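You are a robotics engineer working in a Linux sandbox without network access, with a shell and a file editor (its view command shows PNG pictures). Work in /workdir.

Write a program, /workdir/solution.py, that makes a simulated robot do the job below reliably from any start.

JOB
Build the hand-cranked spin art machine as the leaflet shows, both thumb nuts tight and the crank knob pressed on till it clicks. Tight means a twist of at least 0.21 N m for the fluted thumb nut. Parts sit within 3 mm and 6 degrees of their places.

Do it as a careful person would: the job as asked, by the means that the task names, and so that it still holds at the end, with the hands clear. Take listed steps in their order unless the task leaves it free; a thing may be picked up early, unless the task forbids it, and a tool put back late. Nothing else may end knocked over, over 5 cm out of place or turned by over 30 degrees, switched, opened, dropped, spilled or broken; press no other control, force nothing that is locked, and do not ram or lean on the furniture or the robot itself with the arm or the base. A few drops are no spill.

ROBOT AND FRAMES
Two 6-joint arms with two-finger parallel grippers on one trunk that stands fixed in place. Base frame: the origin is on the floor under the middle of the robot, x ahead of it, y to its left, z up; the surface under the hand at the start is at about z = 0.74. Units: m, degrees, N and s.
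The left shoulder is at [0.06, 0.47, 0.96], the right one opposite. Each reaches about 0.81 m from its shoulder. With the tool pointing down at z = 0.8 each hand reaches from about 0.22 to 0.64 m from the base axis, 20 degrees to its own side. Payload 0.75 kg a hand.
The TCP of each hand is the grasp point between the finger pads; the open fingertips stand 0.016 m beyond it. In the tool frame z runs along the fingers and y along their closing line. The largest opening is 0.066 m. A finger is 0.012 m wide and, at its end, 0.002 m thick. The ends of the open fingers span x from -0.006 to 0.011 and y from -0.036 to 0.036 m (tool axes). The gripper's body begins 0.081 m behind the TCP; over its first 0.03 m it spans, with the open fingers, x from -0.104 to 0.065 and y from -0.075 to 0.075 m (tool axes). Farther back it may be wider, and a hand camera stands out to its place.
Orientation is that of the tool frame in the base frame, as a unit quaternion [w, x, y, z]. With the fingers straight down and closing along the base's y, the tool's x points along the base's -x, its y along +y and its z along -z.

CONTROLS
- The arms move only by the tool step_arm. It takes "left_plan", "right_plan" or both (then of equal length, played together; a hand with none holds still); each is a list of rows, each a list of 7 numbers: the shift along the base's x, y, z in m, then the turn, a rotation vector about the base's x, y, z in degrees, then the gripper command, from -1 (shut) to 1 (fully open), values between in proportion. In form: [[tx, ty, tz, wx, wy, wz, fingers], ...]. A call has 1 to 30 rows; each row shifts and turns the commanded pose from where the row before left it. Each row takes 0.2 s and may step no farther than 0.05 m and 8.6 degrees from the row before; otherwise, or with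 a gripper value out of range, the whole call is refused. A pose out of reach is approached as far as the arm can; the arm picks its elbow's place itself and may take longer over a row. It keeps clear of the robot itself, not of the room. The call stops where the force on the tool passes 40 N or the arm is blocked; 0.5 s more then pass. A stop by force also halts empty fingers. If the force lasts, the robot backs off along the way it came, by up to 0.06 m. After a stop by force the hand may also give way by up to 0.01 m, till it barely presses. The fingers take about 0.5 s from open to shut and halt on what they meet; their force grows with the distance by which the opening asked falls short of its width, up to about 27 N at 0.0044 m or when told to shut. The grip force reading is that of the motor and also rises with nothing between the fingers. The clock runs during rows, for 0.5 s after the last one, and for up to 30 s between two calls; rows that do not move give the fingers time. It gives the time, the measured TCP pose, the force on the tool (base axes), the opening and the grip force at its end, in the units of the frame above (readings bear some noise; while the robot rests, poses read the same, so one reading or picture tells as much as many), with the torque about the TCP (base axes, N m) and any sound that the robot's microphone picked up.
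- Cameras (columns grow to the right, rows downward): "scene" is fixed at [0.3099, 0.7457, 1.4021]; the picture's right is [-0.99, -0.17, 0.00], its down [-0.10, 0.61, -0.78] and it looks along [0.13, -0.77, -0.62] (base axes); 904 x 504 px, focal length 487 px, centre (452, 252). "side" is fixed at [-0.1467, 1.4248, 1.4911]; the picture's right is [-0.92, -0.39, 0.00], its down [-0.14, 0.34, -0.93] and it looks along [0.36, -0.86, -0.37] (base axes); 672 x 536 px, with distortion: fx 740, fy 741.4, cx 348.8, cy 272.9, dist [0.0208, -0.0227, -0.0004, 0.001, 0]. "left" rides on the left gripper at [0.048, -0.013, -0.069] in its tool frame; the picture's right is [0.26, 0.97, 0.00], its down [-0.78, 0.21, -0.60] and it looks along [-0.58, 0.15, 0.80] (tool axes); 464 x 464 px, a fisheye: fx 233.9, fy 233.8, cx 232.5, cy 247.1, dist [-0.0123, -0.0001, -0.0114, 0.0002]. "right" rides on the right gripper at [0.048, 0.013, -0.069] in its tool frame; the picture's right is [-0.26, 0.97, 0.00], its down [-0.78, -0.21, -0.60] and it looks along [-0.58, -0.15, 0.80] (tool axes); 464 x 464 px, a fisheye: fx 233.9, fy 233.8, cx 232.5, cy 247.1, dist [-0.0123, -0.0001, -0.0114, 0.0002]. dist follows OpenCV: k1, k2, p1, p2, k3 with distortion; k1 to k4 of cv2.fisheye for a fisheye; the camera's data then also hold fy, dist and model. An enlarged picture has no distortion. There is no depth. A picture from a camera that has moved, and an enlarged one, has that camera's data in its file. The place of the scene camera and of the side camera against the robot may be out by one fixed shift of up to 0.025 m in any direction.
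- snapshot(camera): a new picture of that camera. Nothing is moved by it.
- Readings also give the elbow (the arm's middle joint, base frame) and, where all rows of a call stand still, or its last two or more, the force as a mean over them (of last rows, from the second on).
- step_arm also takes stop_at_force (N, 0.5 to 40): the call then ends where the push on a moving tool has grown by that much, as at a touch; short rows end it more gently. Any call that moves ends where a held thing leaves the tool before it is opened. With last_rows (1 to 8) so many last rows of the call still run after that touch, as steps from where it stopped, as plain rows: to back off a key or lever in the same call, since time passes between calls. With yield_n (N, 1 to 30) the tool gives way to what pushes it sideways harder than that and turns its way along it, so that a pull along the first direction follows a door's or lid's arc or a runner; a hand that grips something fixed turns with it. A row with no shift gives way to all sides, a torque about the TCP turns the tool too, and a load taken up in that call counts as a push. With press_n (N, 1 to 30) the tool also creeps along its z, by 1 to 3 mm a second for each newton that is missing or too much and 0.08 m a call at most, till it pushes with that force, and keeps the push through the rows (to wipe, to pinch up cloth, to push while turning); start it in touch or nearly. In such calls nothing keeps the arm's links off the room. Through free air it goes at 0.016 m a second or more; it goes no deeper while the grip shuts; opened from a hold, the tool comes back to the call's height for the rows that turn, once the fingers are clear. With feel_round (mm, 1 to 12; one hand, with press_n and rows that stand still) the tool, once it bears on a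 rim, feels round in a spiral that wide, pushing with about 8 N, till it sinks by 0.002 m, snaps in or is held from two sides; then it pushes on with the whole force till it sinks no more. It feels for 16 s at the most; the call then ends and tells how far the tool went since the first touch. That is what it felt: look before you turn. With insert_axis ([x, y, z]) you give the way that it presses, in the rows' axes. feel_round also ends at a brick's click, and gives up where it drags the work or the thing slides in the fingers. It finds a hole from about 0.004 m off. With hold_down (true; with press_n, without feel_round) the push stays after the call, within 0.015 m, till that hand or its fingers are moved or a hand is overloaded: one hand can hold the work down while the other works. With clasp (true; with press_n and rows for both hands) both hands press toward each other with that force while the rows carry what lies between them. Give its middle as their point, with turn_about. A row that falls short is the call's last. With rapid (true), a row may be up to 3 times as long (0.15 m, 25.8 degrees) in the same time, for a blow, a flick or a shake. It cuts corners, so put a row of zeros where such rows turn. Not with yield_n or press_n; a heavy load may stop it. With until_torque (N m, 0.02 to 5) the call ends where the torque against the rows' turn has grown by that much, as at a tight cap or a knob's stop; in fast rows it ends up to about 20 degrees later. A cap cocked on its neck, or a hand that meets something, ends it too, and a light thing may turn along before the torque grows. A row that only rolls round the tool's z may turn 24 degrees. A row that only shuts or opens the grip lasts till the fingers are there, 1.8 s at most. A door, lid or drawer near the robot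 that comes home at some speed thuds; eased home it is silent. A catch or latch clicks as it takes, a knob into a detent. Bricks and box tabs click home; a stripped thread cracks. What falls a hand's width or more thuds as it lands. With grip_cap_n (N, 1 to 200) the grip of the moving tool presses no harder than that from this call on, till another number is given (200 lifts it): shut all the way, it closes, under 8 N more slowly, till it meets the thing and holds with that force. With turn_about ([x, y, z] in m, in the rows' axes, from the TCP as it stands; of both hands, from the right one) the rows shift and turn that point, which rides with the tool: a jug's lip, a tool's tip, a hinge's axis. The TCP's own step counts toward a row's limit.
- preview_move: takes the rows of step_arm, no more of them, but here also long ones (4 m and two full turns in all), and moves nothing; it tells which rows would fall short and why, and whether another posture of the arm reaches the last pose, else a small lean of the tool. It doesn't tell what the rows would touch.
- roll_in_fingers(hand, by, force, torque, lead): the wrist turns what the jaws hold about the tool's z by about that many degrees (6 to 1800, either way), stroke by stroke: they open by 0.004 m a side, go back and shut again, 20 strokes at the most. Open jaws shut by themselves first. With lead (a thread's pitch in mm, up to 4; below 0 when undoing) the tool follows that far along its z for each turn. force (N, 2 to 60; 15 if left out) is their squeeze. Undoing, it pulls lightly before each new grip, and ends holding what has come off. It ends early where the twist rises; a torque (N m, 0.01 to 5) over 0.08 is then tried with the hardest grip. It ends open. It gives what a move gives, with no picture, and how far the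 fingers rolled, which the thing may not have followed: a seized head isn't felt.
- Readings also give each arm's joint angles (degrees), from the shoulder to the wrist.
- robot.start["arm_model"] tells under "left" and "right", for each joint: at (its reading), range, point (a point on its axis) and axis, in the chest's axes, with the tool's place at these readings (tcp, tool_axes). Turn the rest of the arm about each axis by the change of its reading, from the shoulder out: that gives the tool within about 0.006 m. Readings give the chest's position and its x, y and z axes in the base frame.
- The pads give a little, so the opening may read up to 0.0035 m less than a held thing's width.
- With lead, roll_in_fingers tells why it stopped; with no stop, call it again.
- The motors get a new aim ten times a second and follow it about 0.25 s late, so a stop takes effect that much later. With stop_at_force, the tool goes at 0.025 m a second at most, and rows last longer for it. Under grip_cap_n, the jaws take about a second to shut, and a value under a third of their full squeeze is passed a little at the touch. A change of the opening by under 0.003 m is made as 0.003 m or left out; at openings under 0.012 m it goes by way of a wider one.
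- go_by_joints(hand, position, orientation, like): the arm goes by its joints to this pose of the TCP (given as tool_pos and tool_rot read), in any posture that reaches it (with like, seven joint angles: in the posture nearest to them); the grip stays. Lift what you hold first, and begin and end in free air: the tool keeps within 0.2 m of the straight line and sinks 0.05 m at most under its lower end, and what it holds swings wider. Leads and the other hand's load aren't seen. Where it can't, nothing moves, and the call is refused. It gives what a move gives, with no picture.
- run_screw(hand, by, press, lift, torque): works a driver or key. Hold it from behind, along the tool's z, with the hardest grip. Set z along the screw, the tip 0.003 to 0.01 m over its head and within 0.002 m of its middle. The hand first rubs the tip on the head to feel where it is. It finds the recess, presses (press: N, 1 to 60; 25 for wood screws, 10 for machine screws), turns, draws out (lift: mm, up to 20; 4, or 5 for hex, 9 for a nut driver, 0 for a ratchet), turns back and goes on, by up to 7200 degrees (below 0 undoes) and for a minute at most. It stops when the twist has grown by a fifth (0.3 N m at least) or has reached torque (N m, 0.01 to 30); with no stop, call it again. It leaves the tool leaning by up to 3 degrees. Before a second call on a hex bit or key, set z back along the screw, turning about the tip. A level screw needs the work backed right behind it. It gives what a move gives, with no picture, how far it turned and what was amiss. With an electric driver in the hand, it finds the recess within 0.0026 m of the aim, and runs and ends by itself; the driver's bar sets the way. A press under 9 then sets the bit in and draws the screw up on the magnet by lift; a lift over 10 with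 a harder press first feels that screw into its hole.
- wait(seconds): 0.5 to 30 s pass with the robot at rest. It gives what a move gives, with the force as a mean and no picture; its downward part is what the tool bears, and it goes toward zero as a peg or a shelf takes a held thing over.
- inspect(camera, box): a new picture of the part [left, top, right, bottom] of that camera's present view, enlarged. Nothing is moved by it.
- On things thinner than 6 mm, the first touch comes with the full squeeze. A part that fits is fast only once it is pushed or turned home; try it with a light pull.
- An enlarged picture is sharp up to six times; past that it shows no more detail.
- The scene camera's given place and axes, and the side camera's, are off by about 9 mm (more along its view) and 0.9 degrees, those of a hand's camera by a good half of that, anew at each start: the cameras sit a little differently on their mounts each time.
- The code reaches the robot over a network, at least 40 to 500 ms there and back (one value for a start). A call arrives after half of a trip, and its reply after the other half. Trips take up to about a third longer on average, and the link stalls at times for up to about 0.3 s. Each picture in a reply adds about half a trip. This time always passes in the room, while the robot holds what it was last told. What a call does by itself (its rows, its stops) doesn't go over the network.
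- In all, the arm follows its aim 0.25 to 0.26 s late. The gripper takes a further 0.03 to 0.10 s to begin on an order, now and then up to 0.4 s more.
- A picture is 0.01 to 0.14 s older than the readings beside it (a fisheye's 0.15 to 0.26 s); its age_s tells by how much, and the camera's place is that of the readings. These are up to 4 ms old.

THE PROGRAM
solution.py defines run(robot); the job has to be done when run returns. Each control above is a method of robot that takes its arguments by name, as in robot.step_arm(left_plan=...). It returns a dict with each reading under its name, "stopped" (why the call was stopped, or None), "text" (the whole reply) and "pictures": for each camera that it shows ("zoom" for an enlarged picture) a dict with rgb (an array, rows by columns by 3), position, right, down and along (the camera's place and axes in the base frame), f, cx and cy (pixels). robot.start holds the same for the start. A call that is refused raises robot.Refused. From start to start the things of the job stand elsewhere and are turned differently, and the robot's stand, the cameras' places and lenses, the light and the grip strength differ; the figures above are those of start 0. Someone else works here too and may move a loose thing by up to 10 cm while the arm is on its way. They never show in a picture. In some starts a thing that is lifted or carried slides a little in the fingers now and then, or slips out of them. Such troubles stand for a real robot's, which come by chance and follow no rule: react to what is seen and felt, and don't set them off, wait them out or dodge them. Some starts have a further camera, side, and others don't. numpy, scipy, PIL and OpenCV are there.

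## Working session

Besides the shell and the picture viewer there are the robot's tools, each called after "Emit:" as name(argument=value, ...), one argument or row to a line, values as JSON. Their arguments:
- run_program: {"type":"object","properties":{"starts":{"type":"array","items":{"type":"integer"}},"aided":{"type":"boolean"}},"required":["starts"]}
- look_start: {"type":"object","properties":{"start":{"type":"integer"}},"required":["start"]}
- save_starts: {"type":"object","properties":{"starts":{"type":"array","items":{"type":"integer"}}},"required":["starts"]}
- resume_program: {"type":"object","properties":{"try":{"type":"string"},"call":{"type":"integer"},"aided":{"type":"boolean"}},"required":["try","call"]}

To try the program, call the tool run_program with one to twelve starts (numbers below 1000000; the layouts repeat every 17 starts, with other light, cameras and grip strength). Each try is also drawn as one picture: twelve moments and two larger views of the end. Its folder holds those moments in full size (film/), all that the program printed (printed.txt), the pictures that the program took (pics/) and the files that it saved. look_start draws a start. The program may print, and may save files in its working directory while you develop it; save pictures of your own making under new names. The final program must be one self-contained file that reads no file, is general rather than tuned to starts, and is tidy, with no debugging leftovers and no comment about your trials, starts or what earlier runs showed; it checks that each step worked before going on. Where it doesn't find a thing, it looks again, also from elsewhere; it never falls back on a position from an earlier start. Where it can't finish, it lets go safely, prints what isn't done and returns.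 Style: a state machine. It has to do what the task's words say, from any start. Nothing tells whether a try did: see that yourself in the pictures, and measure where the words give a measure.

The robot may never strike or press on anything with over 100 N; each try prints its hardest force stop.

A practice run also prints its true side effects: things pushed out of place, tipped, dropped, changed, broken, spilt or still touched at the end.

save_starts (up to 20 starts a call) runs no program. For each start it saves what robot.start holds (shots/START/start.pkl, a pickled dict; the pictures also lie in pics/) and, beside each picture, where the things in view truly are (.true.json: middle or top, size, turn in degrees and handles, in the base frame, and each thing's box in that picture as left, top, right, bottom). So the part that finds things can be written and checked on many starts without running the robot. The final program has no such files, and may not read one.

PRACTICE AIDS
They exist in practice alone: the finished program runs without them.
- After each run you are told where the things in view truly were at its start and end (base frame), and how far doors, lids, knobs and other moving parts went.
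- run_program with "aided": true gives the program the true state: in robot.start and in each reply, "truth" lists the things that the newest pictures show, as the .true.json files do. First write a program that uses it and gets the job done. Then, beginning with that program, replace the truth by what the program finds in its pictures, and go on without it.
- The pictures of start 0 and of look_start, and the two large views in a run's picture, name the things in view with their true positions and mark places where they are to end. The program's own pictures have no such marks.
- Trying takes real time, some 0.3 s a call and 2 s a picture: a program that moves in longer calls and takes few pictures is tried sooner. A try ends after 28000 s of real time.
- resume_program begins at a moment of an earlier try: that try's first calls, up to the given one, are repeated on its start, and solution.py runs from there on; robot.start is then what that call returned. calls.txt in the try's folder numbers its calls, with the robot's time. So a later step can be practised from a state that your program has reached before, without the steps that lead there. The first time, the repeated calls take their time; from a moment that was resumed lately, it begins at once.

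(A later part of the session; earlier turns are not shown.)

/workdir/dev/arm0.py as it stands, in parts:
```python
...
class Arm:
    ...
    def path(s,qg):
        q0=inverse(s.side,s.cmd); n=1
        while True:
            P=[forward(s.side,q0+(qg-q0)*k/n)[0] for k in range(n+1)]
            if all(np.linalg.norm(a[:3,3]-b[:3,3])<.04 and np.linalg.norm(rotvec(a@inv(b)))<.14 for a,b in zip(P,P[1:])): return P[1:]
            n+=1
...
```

Emit:
run_program(
  starts=[92,93,94,95,96,97,98,99,100,101,102,103],
)

```text
start 92: the program ran to its end; ended at 1667 s after 1126 calls; force stops 0; side effects: none; picture: runs/033_start92/film.png
truly, at the start (base frame, m): spin art base middle [0.363, 0.087, 0.777], turned -87.0 degrees; brass bush middle [0.208, 0.132, 0.744], turned -62.0 degrees; brass bush middle [0.307, 0.341, 0.744], turned -177.0 degrees; brass bush middle [0.246, -0.053, 0.744], turned -134.0 degrees; crank gear middle [0.478, -0.171, 0.767], turned -91.0 degrees; double gear middle [0.399, -0.295, 0.755], turned -90.0 degrees; spindle gear middle [0.409, -0.437, 0.775], turned -108.0 degrees; spacer pillar middle [0.242, 0.181, 0.76], turned 33.0 degrees; spacer pillar middle [0.268, -0.142, 0.76], turned 22.0 degrees; bridge bar middle [0.516, 0.099, 0.75], turned 94.0 degrees; spin paint bottle middle [0.27, -0.189, 0.784], turned -31.0 degrees; spin paint bottle middle [0.541, -0.326, 0.784], turned 114.0 degrees; splash bowl middle [0.295, 0.504, 0.766], turned 4.0 degrees; canvas cradle middle [0.627, -0.243, 0.752], turned 95.0 degrees; mini canvas middle [0.249, -0.341, 0.748], turned 6.0 degrees; guard ring middle [0.515, 0.459, 0.748], turned -95.0 degrees
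truly, at the end (base frame, m): spin art base middle [0.362, 0.087, 0.777], turned -87.0 degrees; brass bush middle [0.36, 0.143, 0.761], turned 60.0 degrees; brass bush middle [0.366, 0.003, 0.761], turned 157.0 degrees; brass bush middle [0.363, 0.075, 0.761], turned -25.0 degrees; crank gear middle [0.367, 0.003, 0.792], turned -83.0 degrees; double gear middle [0.363, 0.075, 0.78], turned -25.0 degrees; spindle gear middle [0.359, 0.144, 0.8], turned 94.0 degrees; spacer pillar middle [0.37, -0.07, 0.777], turned 140.0 degrees; spacer pillar middle [0.354, 0.245, 0.777], turned -80.0 degrees; bridge bar middle [0.362, 0.088, 0.808], turned -87.0 degrees; spin paint bottle middle [0.305, 0.243, 0.801], turned 2.0 degrees; spin paint bottle middle [0.404, 0.248, 0.801], turned -124.0 degrees; splash bowl middle [0.359, 0.145, 0.832], turned -56.0 degrees; canvas cradle middle [0.359, 0.143, 0.835], turned 94.0 degrees; mini canvas middle [0.359, 0.143, 0.848], turned -86.0 degrees; guard ring middle [0.359, 0.145, 0.858], turned -138.0 degrees

start 93: the program ran to its end; ended at 1590 s after 1170 calls; force stops 0; side effects: none; picture: runs/033_start93/film.png
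truly, at the start (base frame, m): spin art base middle [0.395, -0.106, 0.777], turned -90.0 degrees; brass bush middle [0.263, -0.075, 0.744], turned -55.0 degrees; brass bush middle [0.246, -0.123, 0.744], turned -31.0 degrees; brass bush middle [0.241, -0.202, 0.744], turned -176.0 degrees; crank gear middle [0.525, -0.4, 0.767], turned -90.0 degrees; double gear middle [0.52, -0.571, 0.755], turned -145.0 degrees; spindle gear middle [0.425, -0.454, 0.775], turned -176.0 degrees; spacer pillar middle [0.285, 0.075, 0.76], turned 1.0 degrees; spacer pillar middle [0.288, -0.012, 0.76], turned 82.0 degrees; bridge bar middle [0.52, -0.086, 0.75], turned -90.0 degrees; spin paint bottle middle [0.274, -0.274, 0.784], turned 93.0 degrees; spin paint bottle middle [0.233, -0.327, 0.784], turned 159.0 degrees; splash bowl middle [0.311, 0.278, 0.766], turned -90.0 degrees; canvas cradle middle [0.376, -0.338, 0.752], turned -4.0 degrees; mini canvas middle [0.321, -0.445, 0.748], turned 13.0 degrees; guard ring middle [0.591, 0.326, 0.748], turned -158.0 degrees
truly, at the end (base frame, m): spin art base middle [0.394, -0.106, 0.777], turned -91.0 degrees; brass bush middle [0.394, -0.117, 0.761], turned 140.0 degrees; brass bush middle [0.393, -0.19, 0.761], turned -136.0 degrees; brass bush middle [0.395, -0.049, 0.761], turned 64.0 degrees; crank gear middle [0.394, -0.19, 0.792], turned -89.0 degrees; double gear middle [0.395, -0.118, 0.78], turned -71.0 degrees; spindle gear middle [0.395, -0.049, 0.8], turned -92.0 degrees; spacer pillar middle [0.396, 0.053, 0.777], turned 26.0 degrees; spacer pillar middle [0.393, -0.263, 0.777], turned 34.0 degrees; bridge bar middle [0.395, -0.105, 0.808], turned -91.0 degrees; spin paint bottle middle [0.346, 0.053, 0.801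], turned 93.0 degrees; spin paint bottle middle [0.445, 0.051, 0.801], turned 69.0 degrees; splash bowl middle [0.396, -0.05, 0.832], turned -60.0 degrees; canvas cradle middle [0.395, -0.049, 0.835], turned 90.0 degrees; mini canvas middle [0.395, -0.049, 0.848], turned 90.0 degrees; guard ring middle [0.396, -0.05, 0.858], turned -128.0 degrees

start 94: the program ran to its end; ended at 1658 s after 1184 calls; force stops 0; side effects: none; picture: runs/033_start94/film.png
truly, at the start (base frame, m): spin art base middle [0.391, -0.069, 0.777], turned -89.0 degrees; brass bush middle [0.273, -0.067, 0.744], turned -90.0 degrees; brass bush middle [0.254, 0.241, 0.744], turned 98.0 degrees; brass bush middle [0.197, 0.184, 0.744], turned -174.0 degrees; crank gear middle [0.541, -0.381, 0.767], turned 7.0 degrees; double gear middle [0.399, -0.445, 0.755], turned -90.0 degrees; spindle gear middle [0.524, -0.526, 0.775], turned -69.0 degrees; spacer pillar middle [0.263, 0.053, 0.76], turned -85.0 degrees; spacer pillar middle [0.263, -0.168, 0.76], turned 13.0 degrees; bridge bar middle [0.542, -0.055, 0.75], turned -84.0 degrees; spin paint bottle middle [0.381, -0.575, 0.784], turned 121.0 degrees; spin paint bottle middle [0.434, -0.334, 0.784], turned -171.0 degrees; splash bowl middle [0.3, 0.371, 0.766], turned 164.0 degrees; canvas cradle middle [0.336, -0.297, 0.752], turned 3.0 degrees; mini canvas middle [0.239, -0.451, 0.748], turned 115.0 degrees; guard ring middle [0.677, 0.311, 0.748], turned 3.0 degrees
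truly, at the end (base frame, m): spin art base middle [0.389, -0.068, 0.777], turned -89.0 degrees; brass bush middle [0.391, -0.153, 0.761], turned -90.0 degrees; brass bush middle [0.39, -0.08, 0.761], turned -57.0 degrees; crank gear middle [0.39, -0.153, 0.792], turned 3.0 degrees; double gear middle [0.389, -0.08, 0.78], turned -43.0 degrees; spindle gear middle [0.389, -0.012, 0.8], turned 5.0 degrees; spacer pillar middle [0.387, 0.09, 0.777], turned -115.0 degrees; spacer pillar middle [0.391, -0.226, 0.777], turned 12.0 degrees; bridge bar middle [0.389, -0.067, 0.808], turned -89.0 degrees; spin paint bottle middle [0.337, 0.09, 0.801], turned -163.0 degrees; spin paint bottle middle [0.437, 0.09, 0.801], turned -6.0 degrees; splash bowl middle [0.388, -0.011, 0.832], turned 88.0 degrees; canvas cradle middle [0.389, -0.012, 0.835], turned 91.0 degrees; mini canvas middle [0.39, -0.012, 0.848], turned 91.0 degrees; guard ring middle [0.389, -0.012, 0.858], turned -72.0 degrees; crank arm middle [0.391, -0.169, 0.821], turned -89.0 degrees

start 95: the program ran to its end; ended at 1551 s after 1150 calls; force stops 0; side effects: none; picture: runs/033_start95/film.png
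truly, at the start (base frame, m): spin art base middle [0.395, -0.054, 0.777], turned -91.0 degrees; brass bush middle [0.213, -0.054, 0.744], turned 11.0 degrees; brass bush middle [0.208, 0.021, 0.744], turned 12.0 degrees; brass bush middle [0.358, 0.188, 0.744], turned -90.0 degrees; crank gear middle [0.682, -0.32, 0.767], turned -161.0 degrees; double gear middle [0.466, -0.428, 0.755], turned -88.0 degrees; spindle gear middle [0.615, -0.451, 0.775], turned -153.0 degrees; spacer pillar middle [0.27, -0.061, 0.76], turned -21.0 degrees; spacer pillar middle [0.236, 0.058, 0.76], turned 169.0 degrees; bridge bar middle [0.524, -0.052, 0.75], turned -88.0 degrees; spin paint bottle middle [0.371, -0.44, 0.784], turned 40.0 degrees; spin paint bottle middle [0.227, -0.33, 0.784], turned 31.0 degrees; splash bowl middle [0.318, 0.372, 0.766], turned 10.0 degrees; canvas cradle middle [0.347, -0.294, 0.752], turned 10.0 degrees; mini canvas middle [0.309, -0.519, 0.748], turned -15.0 degrees; guard ring middle [0.549, 0.36, 0.748], turned 111.0 degrees
truly, at the end (base frame, m): spin art base middle [0.392, -0.054, 0.777], turned -91.0 degrees; brass bush middle [0.391, -0.139, 0.761], turned -125.0 degrees; brass bush middle [0.393, 0.002, 0.761], turned -117.0 degrees; brass bush middle [0.391, -0.066, 0.761], turned -135.0 degrees; crank gear middle [0.39, -0.139, 0.792], turned -179.0 degrees; double gear middle [0.391, -0.066, 0.78], turned -45.0 degrees; spindle gear middle [0.392, 0.002, 0.8], turned -90.0 degrees; spacer pillar middle [0.393, 0.104, 0.777], turned 83.0 degrees; spacer pillar middle [0.39, -0.212, 0.777], turned 4.0 degrees; bridge bar middle [0.392, -0.054, 0.808], turned -91.0 degrees; spin paint bottle middle [0.344, 0.104, 0.801],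 turned 128.0 degrees; spin paint bottle middle [0.444, 0.103, 0.801], turned -90.0 degrees; splash bowl middle [0.393, 0.002, 0.832], turned -81.0 degrees; canvas cradle middle [0.392, 0.002, 0.835], turned 90.0 degrees; mini canvas middle [0.391, 0.001, 0.848], turned 90.0 degrees; guard ring middle [0.393, 0.002, 0.858], turned 65.0 degrees

start 96: the program ran to its end; ended at 1789 s after 1159 calls; force stops 0; side effects: none; picture: runs/033_start96/film.png
truly, at the start (base frame, m): spin art base middle [0.384, 0.05, 0.777], turned -90.0 degrees; brass bush middle [0.283, 0.197, 0.744], turned 15.0 degrees; brass bush middle [0.212, 0.079, 0.744], turned -7.0 degrees; brass bush middle [0.272, 0.075, 0.744], turned -125.0 degrees; crank gear middle [0.546, -0.234, 0.767], turned -84.0 degrees; double gear middle [0.397, -0.319, 0.755], turned -89.0 degrees; spindle gear middle [0.482, -0.413, 0.775], turned 108.0 degrees; spacer pillar middle [0.225, 0.022, 0.76], turned 27.0 degrees; spacer pillar middle [0.347, -0.228, 0.76], turned -146.0 degrees; bridge bar middle [0.543, 0.051, 0.75], turned -89.0 degrees; spin paint bottle middle [0.234, -0.479, 0.784], turned -9.0 degrees; spin paint bottle middle [0.563, -0.414, 0.784], turned 140.0 degrees; splash bowl middle [0.327, 0.381, 0.766], turned -87.0 degrees; canvas cradle middle [0.356, -0.505, 0.752], turned 21.0 degrees; mini canvas middle [0.275, -0.339, 0.748], turned 44.0 degrees; guard ring middle [0.558, 0.433, 0.748], turned 66.0 degrees
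truly, at the end (base frame, m): spin art base middle [0.382, 0.049, 0.777], turned -91.0 degrees; brass bush middle [0.382, 0.037, 0.761], turned -14.0 degrees; brass bush middle [0.381, -0.036, 0.761], turned -96.0 degrees; crank gear middle [0.381, -0.036, 0.792], turned -93.0 degrees; double gear middle [0.382, 0.037, 0.78], turned -34.0 degrees; spindle gear middle [0.382, 0.105, 0.8], turned 85.0 degrees; spacer pillar middle [0.383, 0.207, 0.777], turned 178.0 degrees; spacer pillar middle [0.379, -0.11, 0.777], turned -146.0 degrees; bridge bar middle [0.382, 0.049, 0.808], turned -91.0 degrees; spin paint bottle middle [0.334, 0.207, 0.801], turned 95.0 degrees; spin paint bottle middle [0.434, 0.206, 0.801], turned -100.0 degrees; splash bowl middle [0.382, 0.105, 0.832], turned -117.0 degrees; canvas cradle middle [0.382, 0.105, 0.835], turned -91.0 degrees; mini canvas middle [0.381, 0.104, 0.848], turned -91.0 degrees; guard ring middle [0.383, 0.105, 0.858], turned 5.0 degrees; crank arm middle [0.38, -0.053, 0.821], turned -93.0 degrees

start 97: the program ran to its end; ended at 1485 s after 1177 calls; force stops 0; side effects: none; picture: runs/033_start97/film.png
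truly, at the start (base frame, m): spin art base middle [0.384, 0.0, 0.777], turned -90.0 degrees; brass bush middle [0.227, -0.119, 0.744], turned -171.0 degrees; brass bush middle [0.262, 0.063, 0.744], turned -163.0 degrees; brass bush middle [0.227, 0.134, 0.744], turned 123.0 degrees; crank gear middle [0.489, -0.275, 0.767], turned -90.0 degrees; double gear middle [0.461, -0.429, 0.755], turned -74.0 degrees; spindle gear middle [0.587, -0.457, 0.775], turned 98.0 degrees; spacer pillar middle [0.191, -0.12, 0.76], turned -95.0 degrees; spacer pillar middle [0.576, -0.055, 0.76], turned -178.0 degrees; bridge bar middle [0.519, -0.026, 0.75], turned -90.0 degrees; spin paint bottle middle [0.341, -0.338, 0.784], turned -20.0 degrees; spin paint bottle middle [0.242, -0.236, 0.784], turned 93.0 degrees; splash bowl middle [0.387, 0.359, 0.766], turned -103.0 degrees; canvas cradle middle [0.336, -0.252, 0.752], turned -7.0 degrees; mini canvas middle [0.31, -0.521, 0.748], turned 158.0 degrees; guard ring middle [0.662, 0.285, 0.748], turned 94.0 degrees
truly, at the end (base frame, m): spin art base middle [0.381, 0.001, 0.777], turned -89.0 degrees; brass bush middle [0.38, 0.058, 0.761], turned 54.0 degrees; brass bush middle [0.383, -0.083, 0.761], turned -118.0 degrees; brass bush middle [0.381, -0.011, 0.761], turned -102.0 degrees; crank gear middle [0.383, -0.084, 0.792], turned -89.0 degrees; double gear middle [0.381, -0.011, 0.78], turned -37.0 degrees; spindle gear middle [0.38, 0.057, 0.8], turned 178.0 degrees; spacer pillar middle [0.378, 0.16, 0.777], turned 146.0 degrees; spacer pillar middle [0.384, -0.156, 0.777], turned 167.0 degrees; bridge bar middle [0.381, 0.001, 0.808], turned -89.0 degrees; spin paint bottle middle [0.328, 0.159, 0.801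], turned 146.0 degrees; spin paint bottle middle [0.429, 0.161, 0.801], turned 124.0 degrees; splash bowl middle [0.379, 0.057, 0.832], turned -133.0 degrees; canvas cradle middle [0.38, 0.057, 0.835], turned 88.0 degrees; mini canvas middle [0.38, 0.058, 0.848], turned 88.0 degrees; guard ring middle [0.378, 0.057, 0.858], turned 3.0 degrees

start 98: the program ran to its end; ended at 1876 s after 1212 calls; force stops 0; side effects: none; picture: runs/033_start98/film.png
truly, at the start (base frame, m): spin art base middle [0.434, 0.0, 0.777], turned -90.0 degrees; brass bush middle [0.254, -0.136, 0.744], turned -164.0 degrees; brass bush middle [0.272, 0.064, 0.744], turned 173.0 degrees; brass bush middle [0.332, 0.172, 0.744], turned -174.0 degrees; crank gear middle [0.565, -0.271, 0.767], turned -96.0 degrees; double gear middle [0.448, -0.494, 0.755], turned -178.0 degrees; spindle gear middle [0.624, -0.409, 0.775], turned 144.0 degrees; spacer pillar middle [0.283, -0.31, 0.76], turned -53.0 degrees; spacer pillar middle [0.281, -0.249, 0.76], turned -152.0 degrees; bridge bar middle [0.594, -0.014, 0.75], turned -85.0 degrees; spin paint bottle middle [0.318, -0.139, 0.784], turned -141.0 degrees; spin paint bottle middle [0.314, -0.447, 0.784], turned 166.0 degrees; splash bowl middle [0.341, 0.364, 0.766], turned -38.0 degrees; canvas cradle middle [0.403, -0.247, 0.752], turned 18.0 degrees; mini canvas middle [0.418, -0.387, 0.748], turned 169.0 degrees; guard ring middle [0.602, 0.424, 0.748], turned -154.0 degrees
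truly, at the end (base frame, m): spin art base middle [0.433, 0.0, 0.777], turned -90.0 degrees; brass bush middle [0.433, 0.056, 0.761], turned -54.0 degrees; brass bush middle [0.434, -0.085, 0.761], turned -171.0 degrees; brass bush middle [0.433, -0.011, 0.761], turned 171.0 degrees; crank gear middle [0.434, -0.085, 0.792], turned -88.0 degrees; double gear middle [0.434, -0.012, 0.78], turned -120.0 degrees; spindle gear middle [0.433, 0.056, 0.8], turned 179.0 degrees; spacer pillar middle [0.432, 0.158, 0.777], turned -42.0 degrees; spacer pillar middle [0.433, -0.158, 0.777], turned -153.0 degrees; bridge bar middle [0.434, 0.0, 0.808], turned -90.0 degrees; spin paint bottle middle [0.383, 0.157, 0.801], turned -126.0 degrees; spin paint bottle middle [0.482, 0.159, 0.801], turned -74.0 degrees; splash bowl middle [0.434, 0.056, 0.832], turned -68.0 degrees; canvas cradle middle [0.433, 0.056, 0.835], turned 88.0 degrees; mini canvas middle [0.432, 0.055, 0.848], turned 88.0 degrees; guard ring middle [0.435, 0.055, 0.858], turned 162.0 degrees

start 99: the program ran to its end; ended at 1391 s after 1114 calls; force stops 0; side effects: none; picture: runs/033_start99/film.png
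truly, at the start (base frame, m): spin art base middle [0.434, -0.112, 0.777], turned -92.0 degrees; brass bush middle [0.293, -0.153, 0.744], turned 168.0 degrees; brass bush middle [0.287, 0.159, 0.744], turned -110.0 degrees; brass bush middle [0.35, 0.139, 0.744], turned 94.0 degrees; crank gear middle [0.555, -0.431, 0.767], turned 176.0 degrees; double gear middle [0.443, -0.647, 0.755], turned -19.0 degrees; spindle gear middle [0.699, -0.443, 0.775], turned 24.0 degrees; spacer pillar middle [0.325, 0.069, 0.76], turned 137.0 degrees; spacer pillar middle [0.364, -0.455, 0.76], turned 56.0 degrees; bridge bar middle [0.572, -0.135, 0.75], turned -91.0 degrees; spin paint bottle middle [0.287, -0.605, 0.784], turned -47.0 degrees; spin paint bottle middle [0.549, -0.551, 0.784], turned -77.0 degrees; splash bowl middle [0.403, 0.3, 0.766], turned 30.0 degrees; canvas cradle middle [0.388, -0.353, 0.752], turned 0.0 degrees; mini canvas middle [0.292, -0.46, 0.748], turned 86.0 degrees; guard ring middle [0.677, 0.295, 0.748], turned 170.0 degrees
truly, at the end (base frame, m): spin art base middle [0.433, -0.113, 0.777], turned -92.0 degrees; brass bush middle [0.43, -0.198, 0.761], turned 171.0 degrees; brass bush middle [0.433, -0.124, 0.761], turned -36.0 degrees; brass bush middle [0.434, -0.057, 0.761], turned -136.0 degrees; crank gear middle [0.43, -0.198, 0.792], turned -180.0 degrees; double gear middle [0.432, -0.125, 0.78], turned 53.0 degrees; spindle gear middle [0.434, -0.057, 0.8], turned 88.0 degrees; spacer pillar middle [0.437, 0.045, 0.777], turned 151.0 degrees; spacer pillar middle [0.428, -0.271, 0.777], turned 86.0 degrees; bridge bar middle [0.432, -0.113, 0.808], turned -92.0 degrees; spin paint bottle middle [0.387, 0.046, 0.801],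 turned 42.0 degrees; spin paint bottle middle [0.488, 0.044, 0.801], turned -19.0 degrees; splash bowl middle [0.434, -0.057, 0.832], turned -98.0 degrees; canvas cradle middle [0.434, -0.056, 0.835], turned 88.0 degrees; mini canvas middle [0.434, -0.057, 0.848], turned 88.0 degrees; guard ring middle [0.434, -0.056, 0.858], turned 154.0 degrees

start 100: the program ran to its end; ended at 1933 s after 1275 calls; force stops 0; side effects: none; picture: runs/033_start100/film.png
truly, at the start (base frame, m): spin art base middle [0.42, -0.013, 0.777], turned -88.0 degrees; brass bush middle [0.301, 0.21, 0.744], turned 102.0 degrees; brass bush middle [0.239, 0.186, 0.744], turned -169.0 degrees; brass bush middle [0.275, -0.211, 0.744], turned -5.0 degrees; crank gear middle [0.566, -0.304, 0.767], turned -91.0 degrees; double gear middle [0.507, -0.51, 0.755], turned 68.0 degrees; spindle gear middle [0.634, -0.409, 0.775], turned 24.0 degrees; spacer pillar middle [0.28, -0.078, 0.76], turned 6.0 degrees; spacer pillar middle [0.244, 0.054, 0.76], turned -53.0 degrees; bridge bar middle [0.574, -0.002, 0.75], turned -87.0 degrees; spin paint bottle middle [0.388, -0.441, 0.784], turned 176.0 degrees; spin paint bottle middle [0.31, -0.443, 0.784], turned -1.0 degrees; splash bowl middle [0.354, 0.325, 0.766], turned -90.0 degrees; canvas cradle middle [0.415, -0.256, 0.752], turned 5.0 degrees; mini canvas middle [0.389, -0.338, 0.748], turned 7.0 degrees; guard ring middle [0.633, 0.395, 0.748], turned 15.0 degrees
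truly, at the end (base frame, m): spin art base middle [0.418, -0.012, 0.777], turned -88.0 degrees; brass bush middle [0.418, -0.024, 0.761], turned 15.0 degrees; brass bush middle [0.415, 0.045, 0.761], turned -46.0 degrees; brass bush middle [0.421, -0.097, 0.761], turned -3.0 degrees; crank gear middle [0.421, -0.096, 0.792], turned -89.0 degrees; double gear middle [0.418, -0.024, 0.78], turned 121.0 degrees; spindle gear middle [0.416, 0.044, 0.8], turned 91.0 degrees; spacer pillar middle [0.424, -0.169, 0.777], turned -22.0 degrees; spacer pillar middle [0.411, 0.146, 0.777], turned 68.0 degrees; bridge bar middle [0.418, -0.012, 0.808], turned -88.0 degrees; spin paint bottle middle [0.361, 0.144, 0.801], turned -76.0 degrees; spin paint bottle middle [0.462, 0.148, 0.801], turned 106.0 degrees; splash bowl middle [0.416, 0.044, 0.832], turned -103.0 degrees; canvas cradle middle [0.415, 0.045, 0.835], turned 92.0 degrees; mini canvas middle [0.416, 0.044, 0.848], turned -88.0 degrees; guard ring middle [0.416, 0.044, 0.858], turned -44.0 degrees

start 101: the program ran to its end; ended at 1565 s after 1230 calls; force stops 0; side effects: none; picture: runs/033_start101/film.png
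truly, at the start (base frame, m): spin art base middle [0.484, 0.05, 0.777], turned -90.0 degrees; brass bush middle [0.665, 0.083, 0.744], turned 71.0 degrees; brass bush middle [0.301, -0.147, 0.744], turned 26.0 degrees; brass bush middle [0.355, 0.041, 0.744], turned -59.0 degrees; crank gear middle [0.64, -0.237, 0.767], turned -4.0 degrees; double gear middle [0.489, -0.319, 0.755], turned -103.0 degrees; spindle gear middle [0.629, -0.386, 0.775], turned -162.0 degrees; spacer pillar middle [0.314, -0.02, 0.76], turned -2.0 degrees; spacer pillar middle [0.355, -0.088, 0.76], turned -27.0 degrees; bridge bar middle [0.604, 0.041, 0.75], turned -87.0 degrees; spin paint bottle middle [0.355, -0.21, 0.784], turned -8.0 degrees; spin paint bottle middle [0.321, -0.427, 0.784], turned -27.0 degrees; splash bowl middle [0.407, 0.407, 0.766], turned -95.0 degrees; canvas cradle middle [0.443, -0.18, 0.752], turned -1.0 degrees; mini canvas middle [0.476, -0.485, 0.748], turned 0.0 degrees; guard ring middle [0.636, 0.398, 0.748], turned -81.0 degrees
truly, at the end (base frame, m): spin art base middle [0.483, 0.05, 0.777], turned -90.0 degrees; brass bush middle [0.483, 0.106, 0.761], turned 130.0 degrees; brass bush middle [0.483, 0.038, 0.761], turned 42.0 degrees; brass bush middle [0.484, -0.035, 0.761], turned -73.0 degrees; crank gear middle [0.484, -0.035, 0.792], turned 0.0 degrees; double gear middle [0.483, 0.038, 0.78], turned 170.0 degrees; spindle gear middle [0.483, 0.106, 0.8], turned -91.0 degrees; spacer pillar middle [0.483, 0.208, 0.777], turned 31.0 degrees; spacer pillar middle [0.483, -0.108, 0.777], turned -41.0 degrees; bridge bar middle [0.483, 0.05, 0.808], turned -90.0 degrees; spin paint bottle middle [0.434, 0.207, 0.801], turned 23.0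 degrees; spin paint bottle middle [0.533, 0.208, 0.801], turned 93.0 degrees; splash bowl middle [0.484, 0.106, 0.832], turned -124.0 degrees; canvas cradle middle [0.483, 0.106, 0.835], turned 89.0 degrees; mini canvas middle [0.483, 0.107, 0.848], turned 89.0 degrees; guard ring middle [0.484, 0.106, 0.858], turned -125.0 degrees

start 102: the program ran to its end; ended at 1924 s after 1305 calls; force stops 0; side effects: none; picture: runs/033_start102/film.png
truly, at the start (base frame, m): spin art base middle [0.499, -0.095, 0.777], turned -95.0 degrees; brass bush middle [0.304, -0.029, 0.744], turned -99.0 degrees; brass bush middle [0.347, 0.095, 0.744], turned -156.0 degrees; brass bush middle [0.321, -0.102, 0.744], turned -44.0 degrees; crank gear middle [0.696, -0.365, 0.767], turned -102.0 degrees; double gear middle [0.432, -0.588, 0.755], turned 72.0 degrees; spindle gear middle [0.662, -0.522, 0.775], turned 147.0 degrees; spacer pillar middle [0.287, 0.232, 0.76], turned 5.0 degrees; spacer pillar middle [0.362, -0.018, 0.76], turned -44.0 degrees; bridge bar middle [0.652, -0.085, 0.75], turned -88.0 degrees; spin paint bottle middle [0.371, -0.211, 0.784], turned -78.0 degrees; spin paint bottle middle [0.568, -0.453, 0.784], turned -5.0 degrees; splash bowl middle [0.404, 0.225, 0.766], turned -90.0 degrees; canvas cradle middle [0.451, -0.35, 0.752], turned -1.0 degrees; mini canvas middle [0.468, -0.45, 0.748], turned -168.0 degrees; guard ring middle [0.635, 0.327, 0.748], turned -168.0 degrees
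truly, at the end (base frame, m): spin art base middle [0.499, -0.095, 0.777], turned -95.0 degrees; brass bush middle [0.498, -0.107, 0.761], turned -89.0 degrees; brass bush middle [0.504, -0.039, 0.761], turned -174.0 degrees; brass bush middle [0.492, -0.179, 0.761], turned -64.0 degrees; crank gear middle [0.492, -0.179, 0.792], turned -96.0 degrees; double gear middle [0.499, -0.107, 0.78], turned 137.0 degrees; spindle gear middle [0.504, -0.039, 0.8], turned 171.0 degrees; spacer pillar middle [0.513, 0.063, 0.777], turned -76.0 degrees; spacer pillar middle [0.485, -0.252, 0.777], turned -83.0 degrees; bridge bar middle [0.5, -0.094, 0.808], turned -95.0 degrees; spin paint bottle middle [0.463, 0.067, 0.801], turned -97.0 degrees; spin paint bottle middle [0.563, 0.058, 0.801], turned 108.0 degrees; splash bowl middle [0.505, -0.038, 0.832], turned 56.0 degrees; canvas cradle middle [0.504, -0.039, 0.835], turned 85.0 degrees; mini canvas middle [0.504, -0.039, 0.848], turned 85.0 degrees; guard ring middle [0.504, -0.038, 0.858], turned -157.0 degrees

start 103: the program ran to its end; ended at 2093 s after 1397 calls; force stops 0; side effects: none; picture: runs/033_start103/film.png
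truly, at the start (base frame, m): spin art base middle [0.418, 0.029, 0.777], turned -92.0 degrees; brass bush middle [0.243, 0.216, 0.744], turned 22.0 degrees; brass bush middle [0.283, 0.186, 0.744], turned -76.0 degrees; brass bush middle [0.258, -0.032, 0.744], turned -64.0 degrees; crank gear middle [0.546, -0.265, 0.767], turned -89.0 degrees; double gear middle [0.368, -0.459, 0.755], turned 32.0 degrees; spindle gear middle [0.591, -0.405, 0.775], turned -146.0 degrees; spacer pillar middle [0.259, -0.15, 0.76], turned 1.0 degrees; spacer pillar middle [0.267, 0.095, 0.76], turned 73.0 degrees; bridge bar middle [0.584, 0.014, 0.75], turned -86.0 degrees; spin paint bottle middle [0.275, -0.241, 0.784], turned 12.0 degrees; spin paint bottle middle [0.451, -0.327, 0.784], turned 86.0 degrees; splash bowl middle [0.34, 0.352, 0.766], turned -168.0 degrees; canvas cradle middle [0.368, -0.26, 0.752], turned -6.0 degrees; mini canvas middle [0.293, -0.344, 0.748], turned -2.0 degrees; guard ring middle [0.623, 0.423, 0.748], turned -110.0 degrees
truly, at the end (base frame, m): spin art base middle [0.416, 0.028, 0.777], turned -93.0 degrees; brass bush middle [0.418, 0.084, 0.761], turned 173.0 degrees; brass bush middle [0.415, 0.016, 0.761], turned -63.0 degrees; brass bush middle [0.412, -0.057, 0.761], turned -170.0 degrees; crank gear middle [0.412, -0.057, 0.792], turned -4.0 degrees; double gear middle [0.415, 0.016, 0.78], turned 139.0 degrees; spindle gear middle [0.418, 0.084, 0.8], turned -7.0 degrees; spacer pillar middle [0.408, -0.13, 0.777], turned -105.0 degrees; spacer pillar middle [0.422, 0.186, 0.777], turned 72.0 degrees; bridge bar middle [0.416, 0.028, 0.808], turned -93.0 degrees; spin paint bottle middle [0.373, 0.188, 0.801], turned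 41.0 degrees; spin paint bottle middle [0.472, 0.184, 0.801], turned -156.0 degrees; splash bowl middle [0.418, 0.085, 0.832], turned 162.0 degrees; canvas cradle middle [0.418, 0.084, 0.835], turned 87.0 degrees; mini canvas middle [0.419, 0.083, 0.848], turned 87.0 degrees; guard ring middle [0.418, 0.085, 0.858], turned -172.0 degrees
```

```bash
cd /workdir; cp solution.py dev/sol_033.py; ls runs/033_start92; ls runs/033_start92/film; cat runs/033_*/printed.txt | head -30; tail -5 runs/033_start92/calls.txt | cut -c1-300; grep -c "" runs/033_start92/calls.txt; grep -i -h "snap\b\|heard\|stop" runs/033_start92/calls.txt | cut -c1-200 | head
```

```text
calls.txt
film
film.png
pics
printed.txt
solution.py
00_0s.png
01_47s.png
02_99s.png
03_168s.png
04_261s.png
05_407s.png
06_558s.png
07_729s.png
08_901s.png
09_1116s.png
10_1372s.png
11_1667s.png
1122 1657.8 s step_arm
1123 1659.0 s wait
1124 1659.2 s snapshot
1125 1660.6 s inspect
1126 1666.4 s step_arm
1126
```

View /workdir/runs/033_start92/film.png

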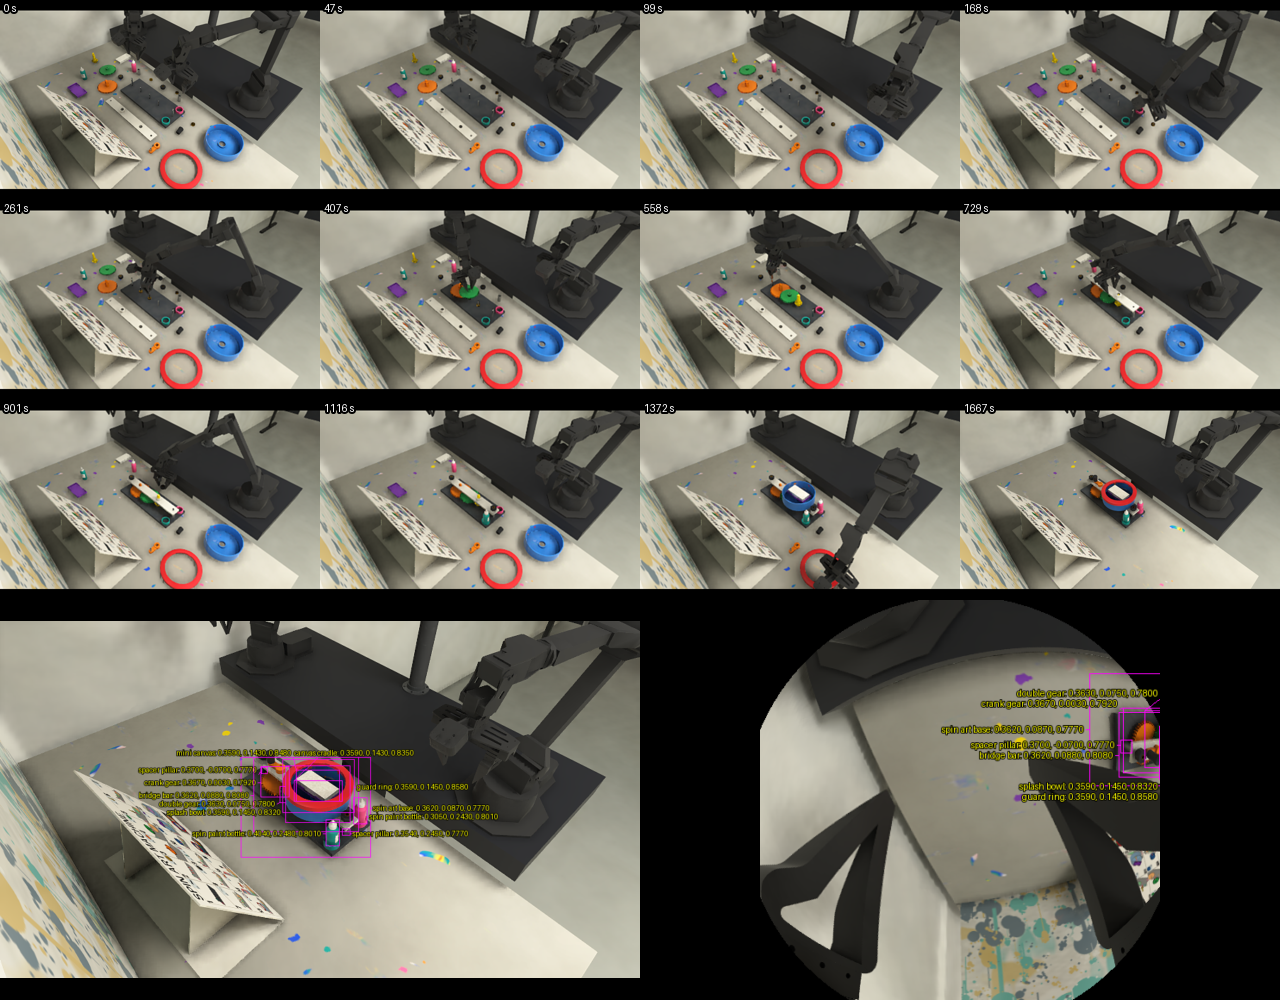

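```bash
cd /workdir; cat > dev/endsheet.py <<'EOF'
import sys,glob,os,cv2,numpy as np
ims=[]
for r in sorted(glob.glob('/workdir/runs/%s_*'%sys.argv[1]),key=lambda r:int(r.split('start')[1])):
    fs=sorted(glob.glob(r+'/pics/*.png'),key=lambda f:int(os.path.basename(f).split('_')[0]))
    for k in map(int,sys.argv[2:]):
        im=cv2.imread(fs[k]); im=np.uint8(255*(cv2.resize(im,(330,330),interpolation=cv2.INTER_AREA)/255)**.75)
        ims.append(cv2.putText(im,r.split('start')[1],(4,18),0,.6,(0,0,255),2))
C=4 if len(sys.argv)==3 else 6
while len(ims)%C: ims.append(0*ims[0])
cv2.imwrite('/workdir/dev/m.png',np.vstack([np.hstack(ims[i:i+C]) for i in range(0,len(ims),C)]))
EOF
python3 dev/endsheet.py 033 -4; cp dev/m.png dev/m1.png; python3 dev/endsheet.py 033 -2
```

```text
(no output)
```

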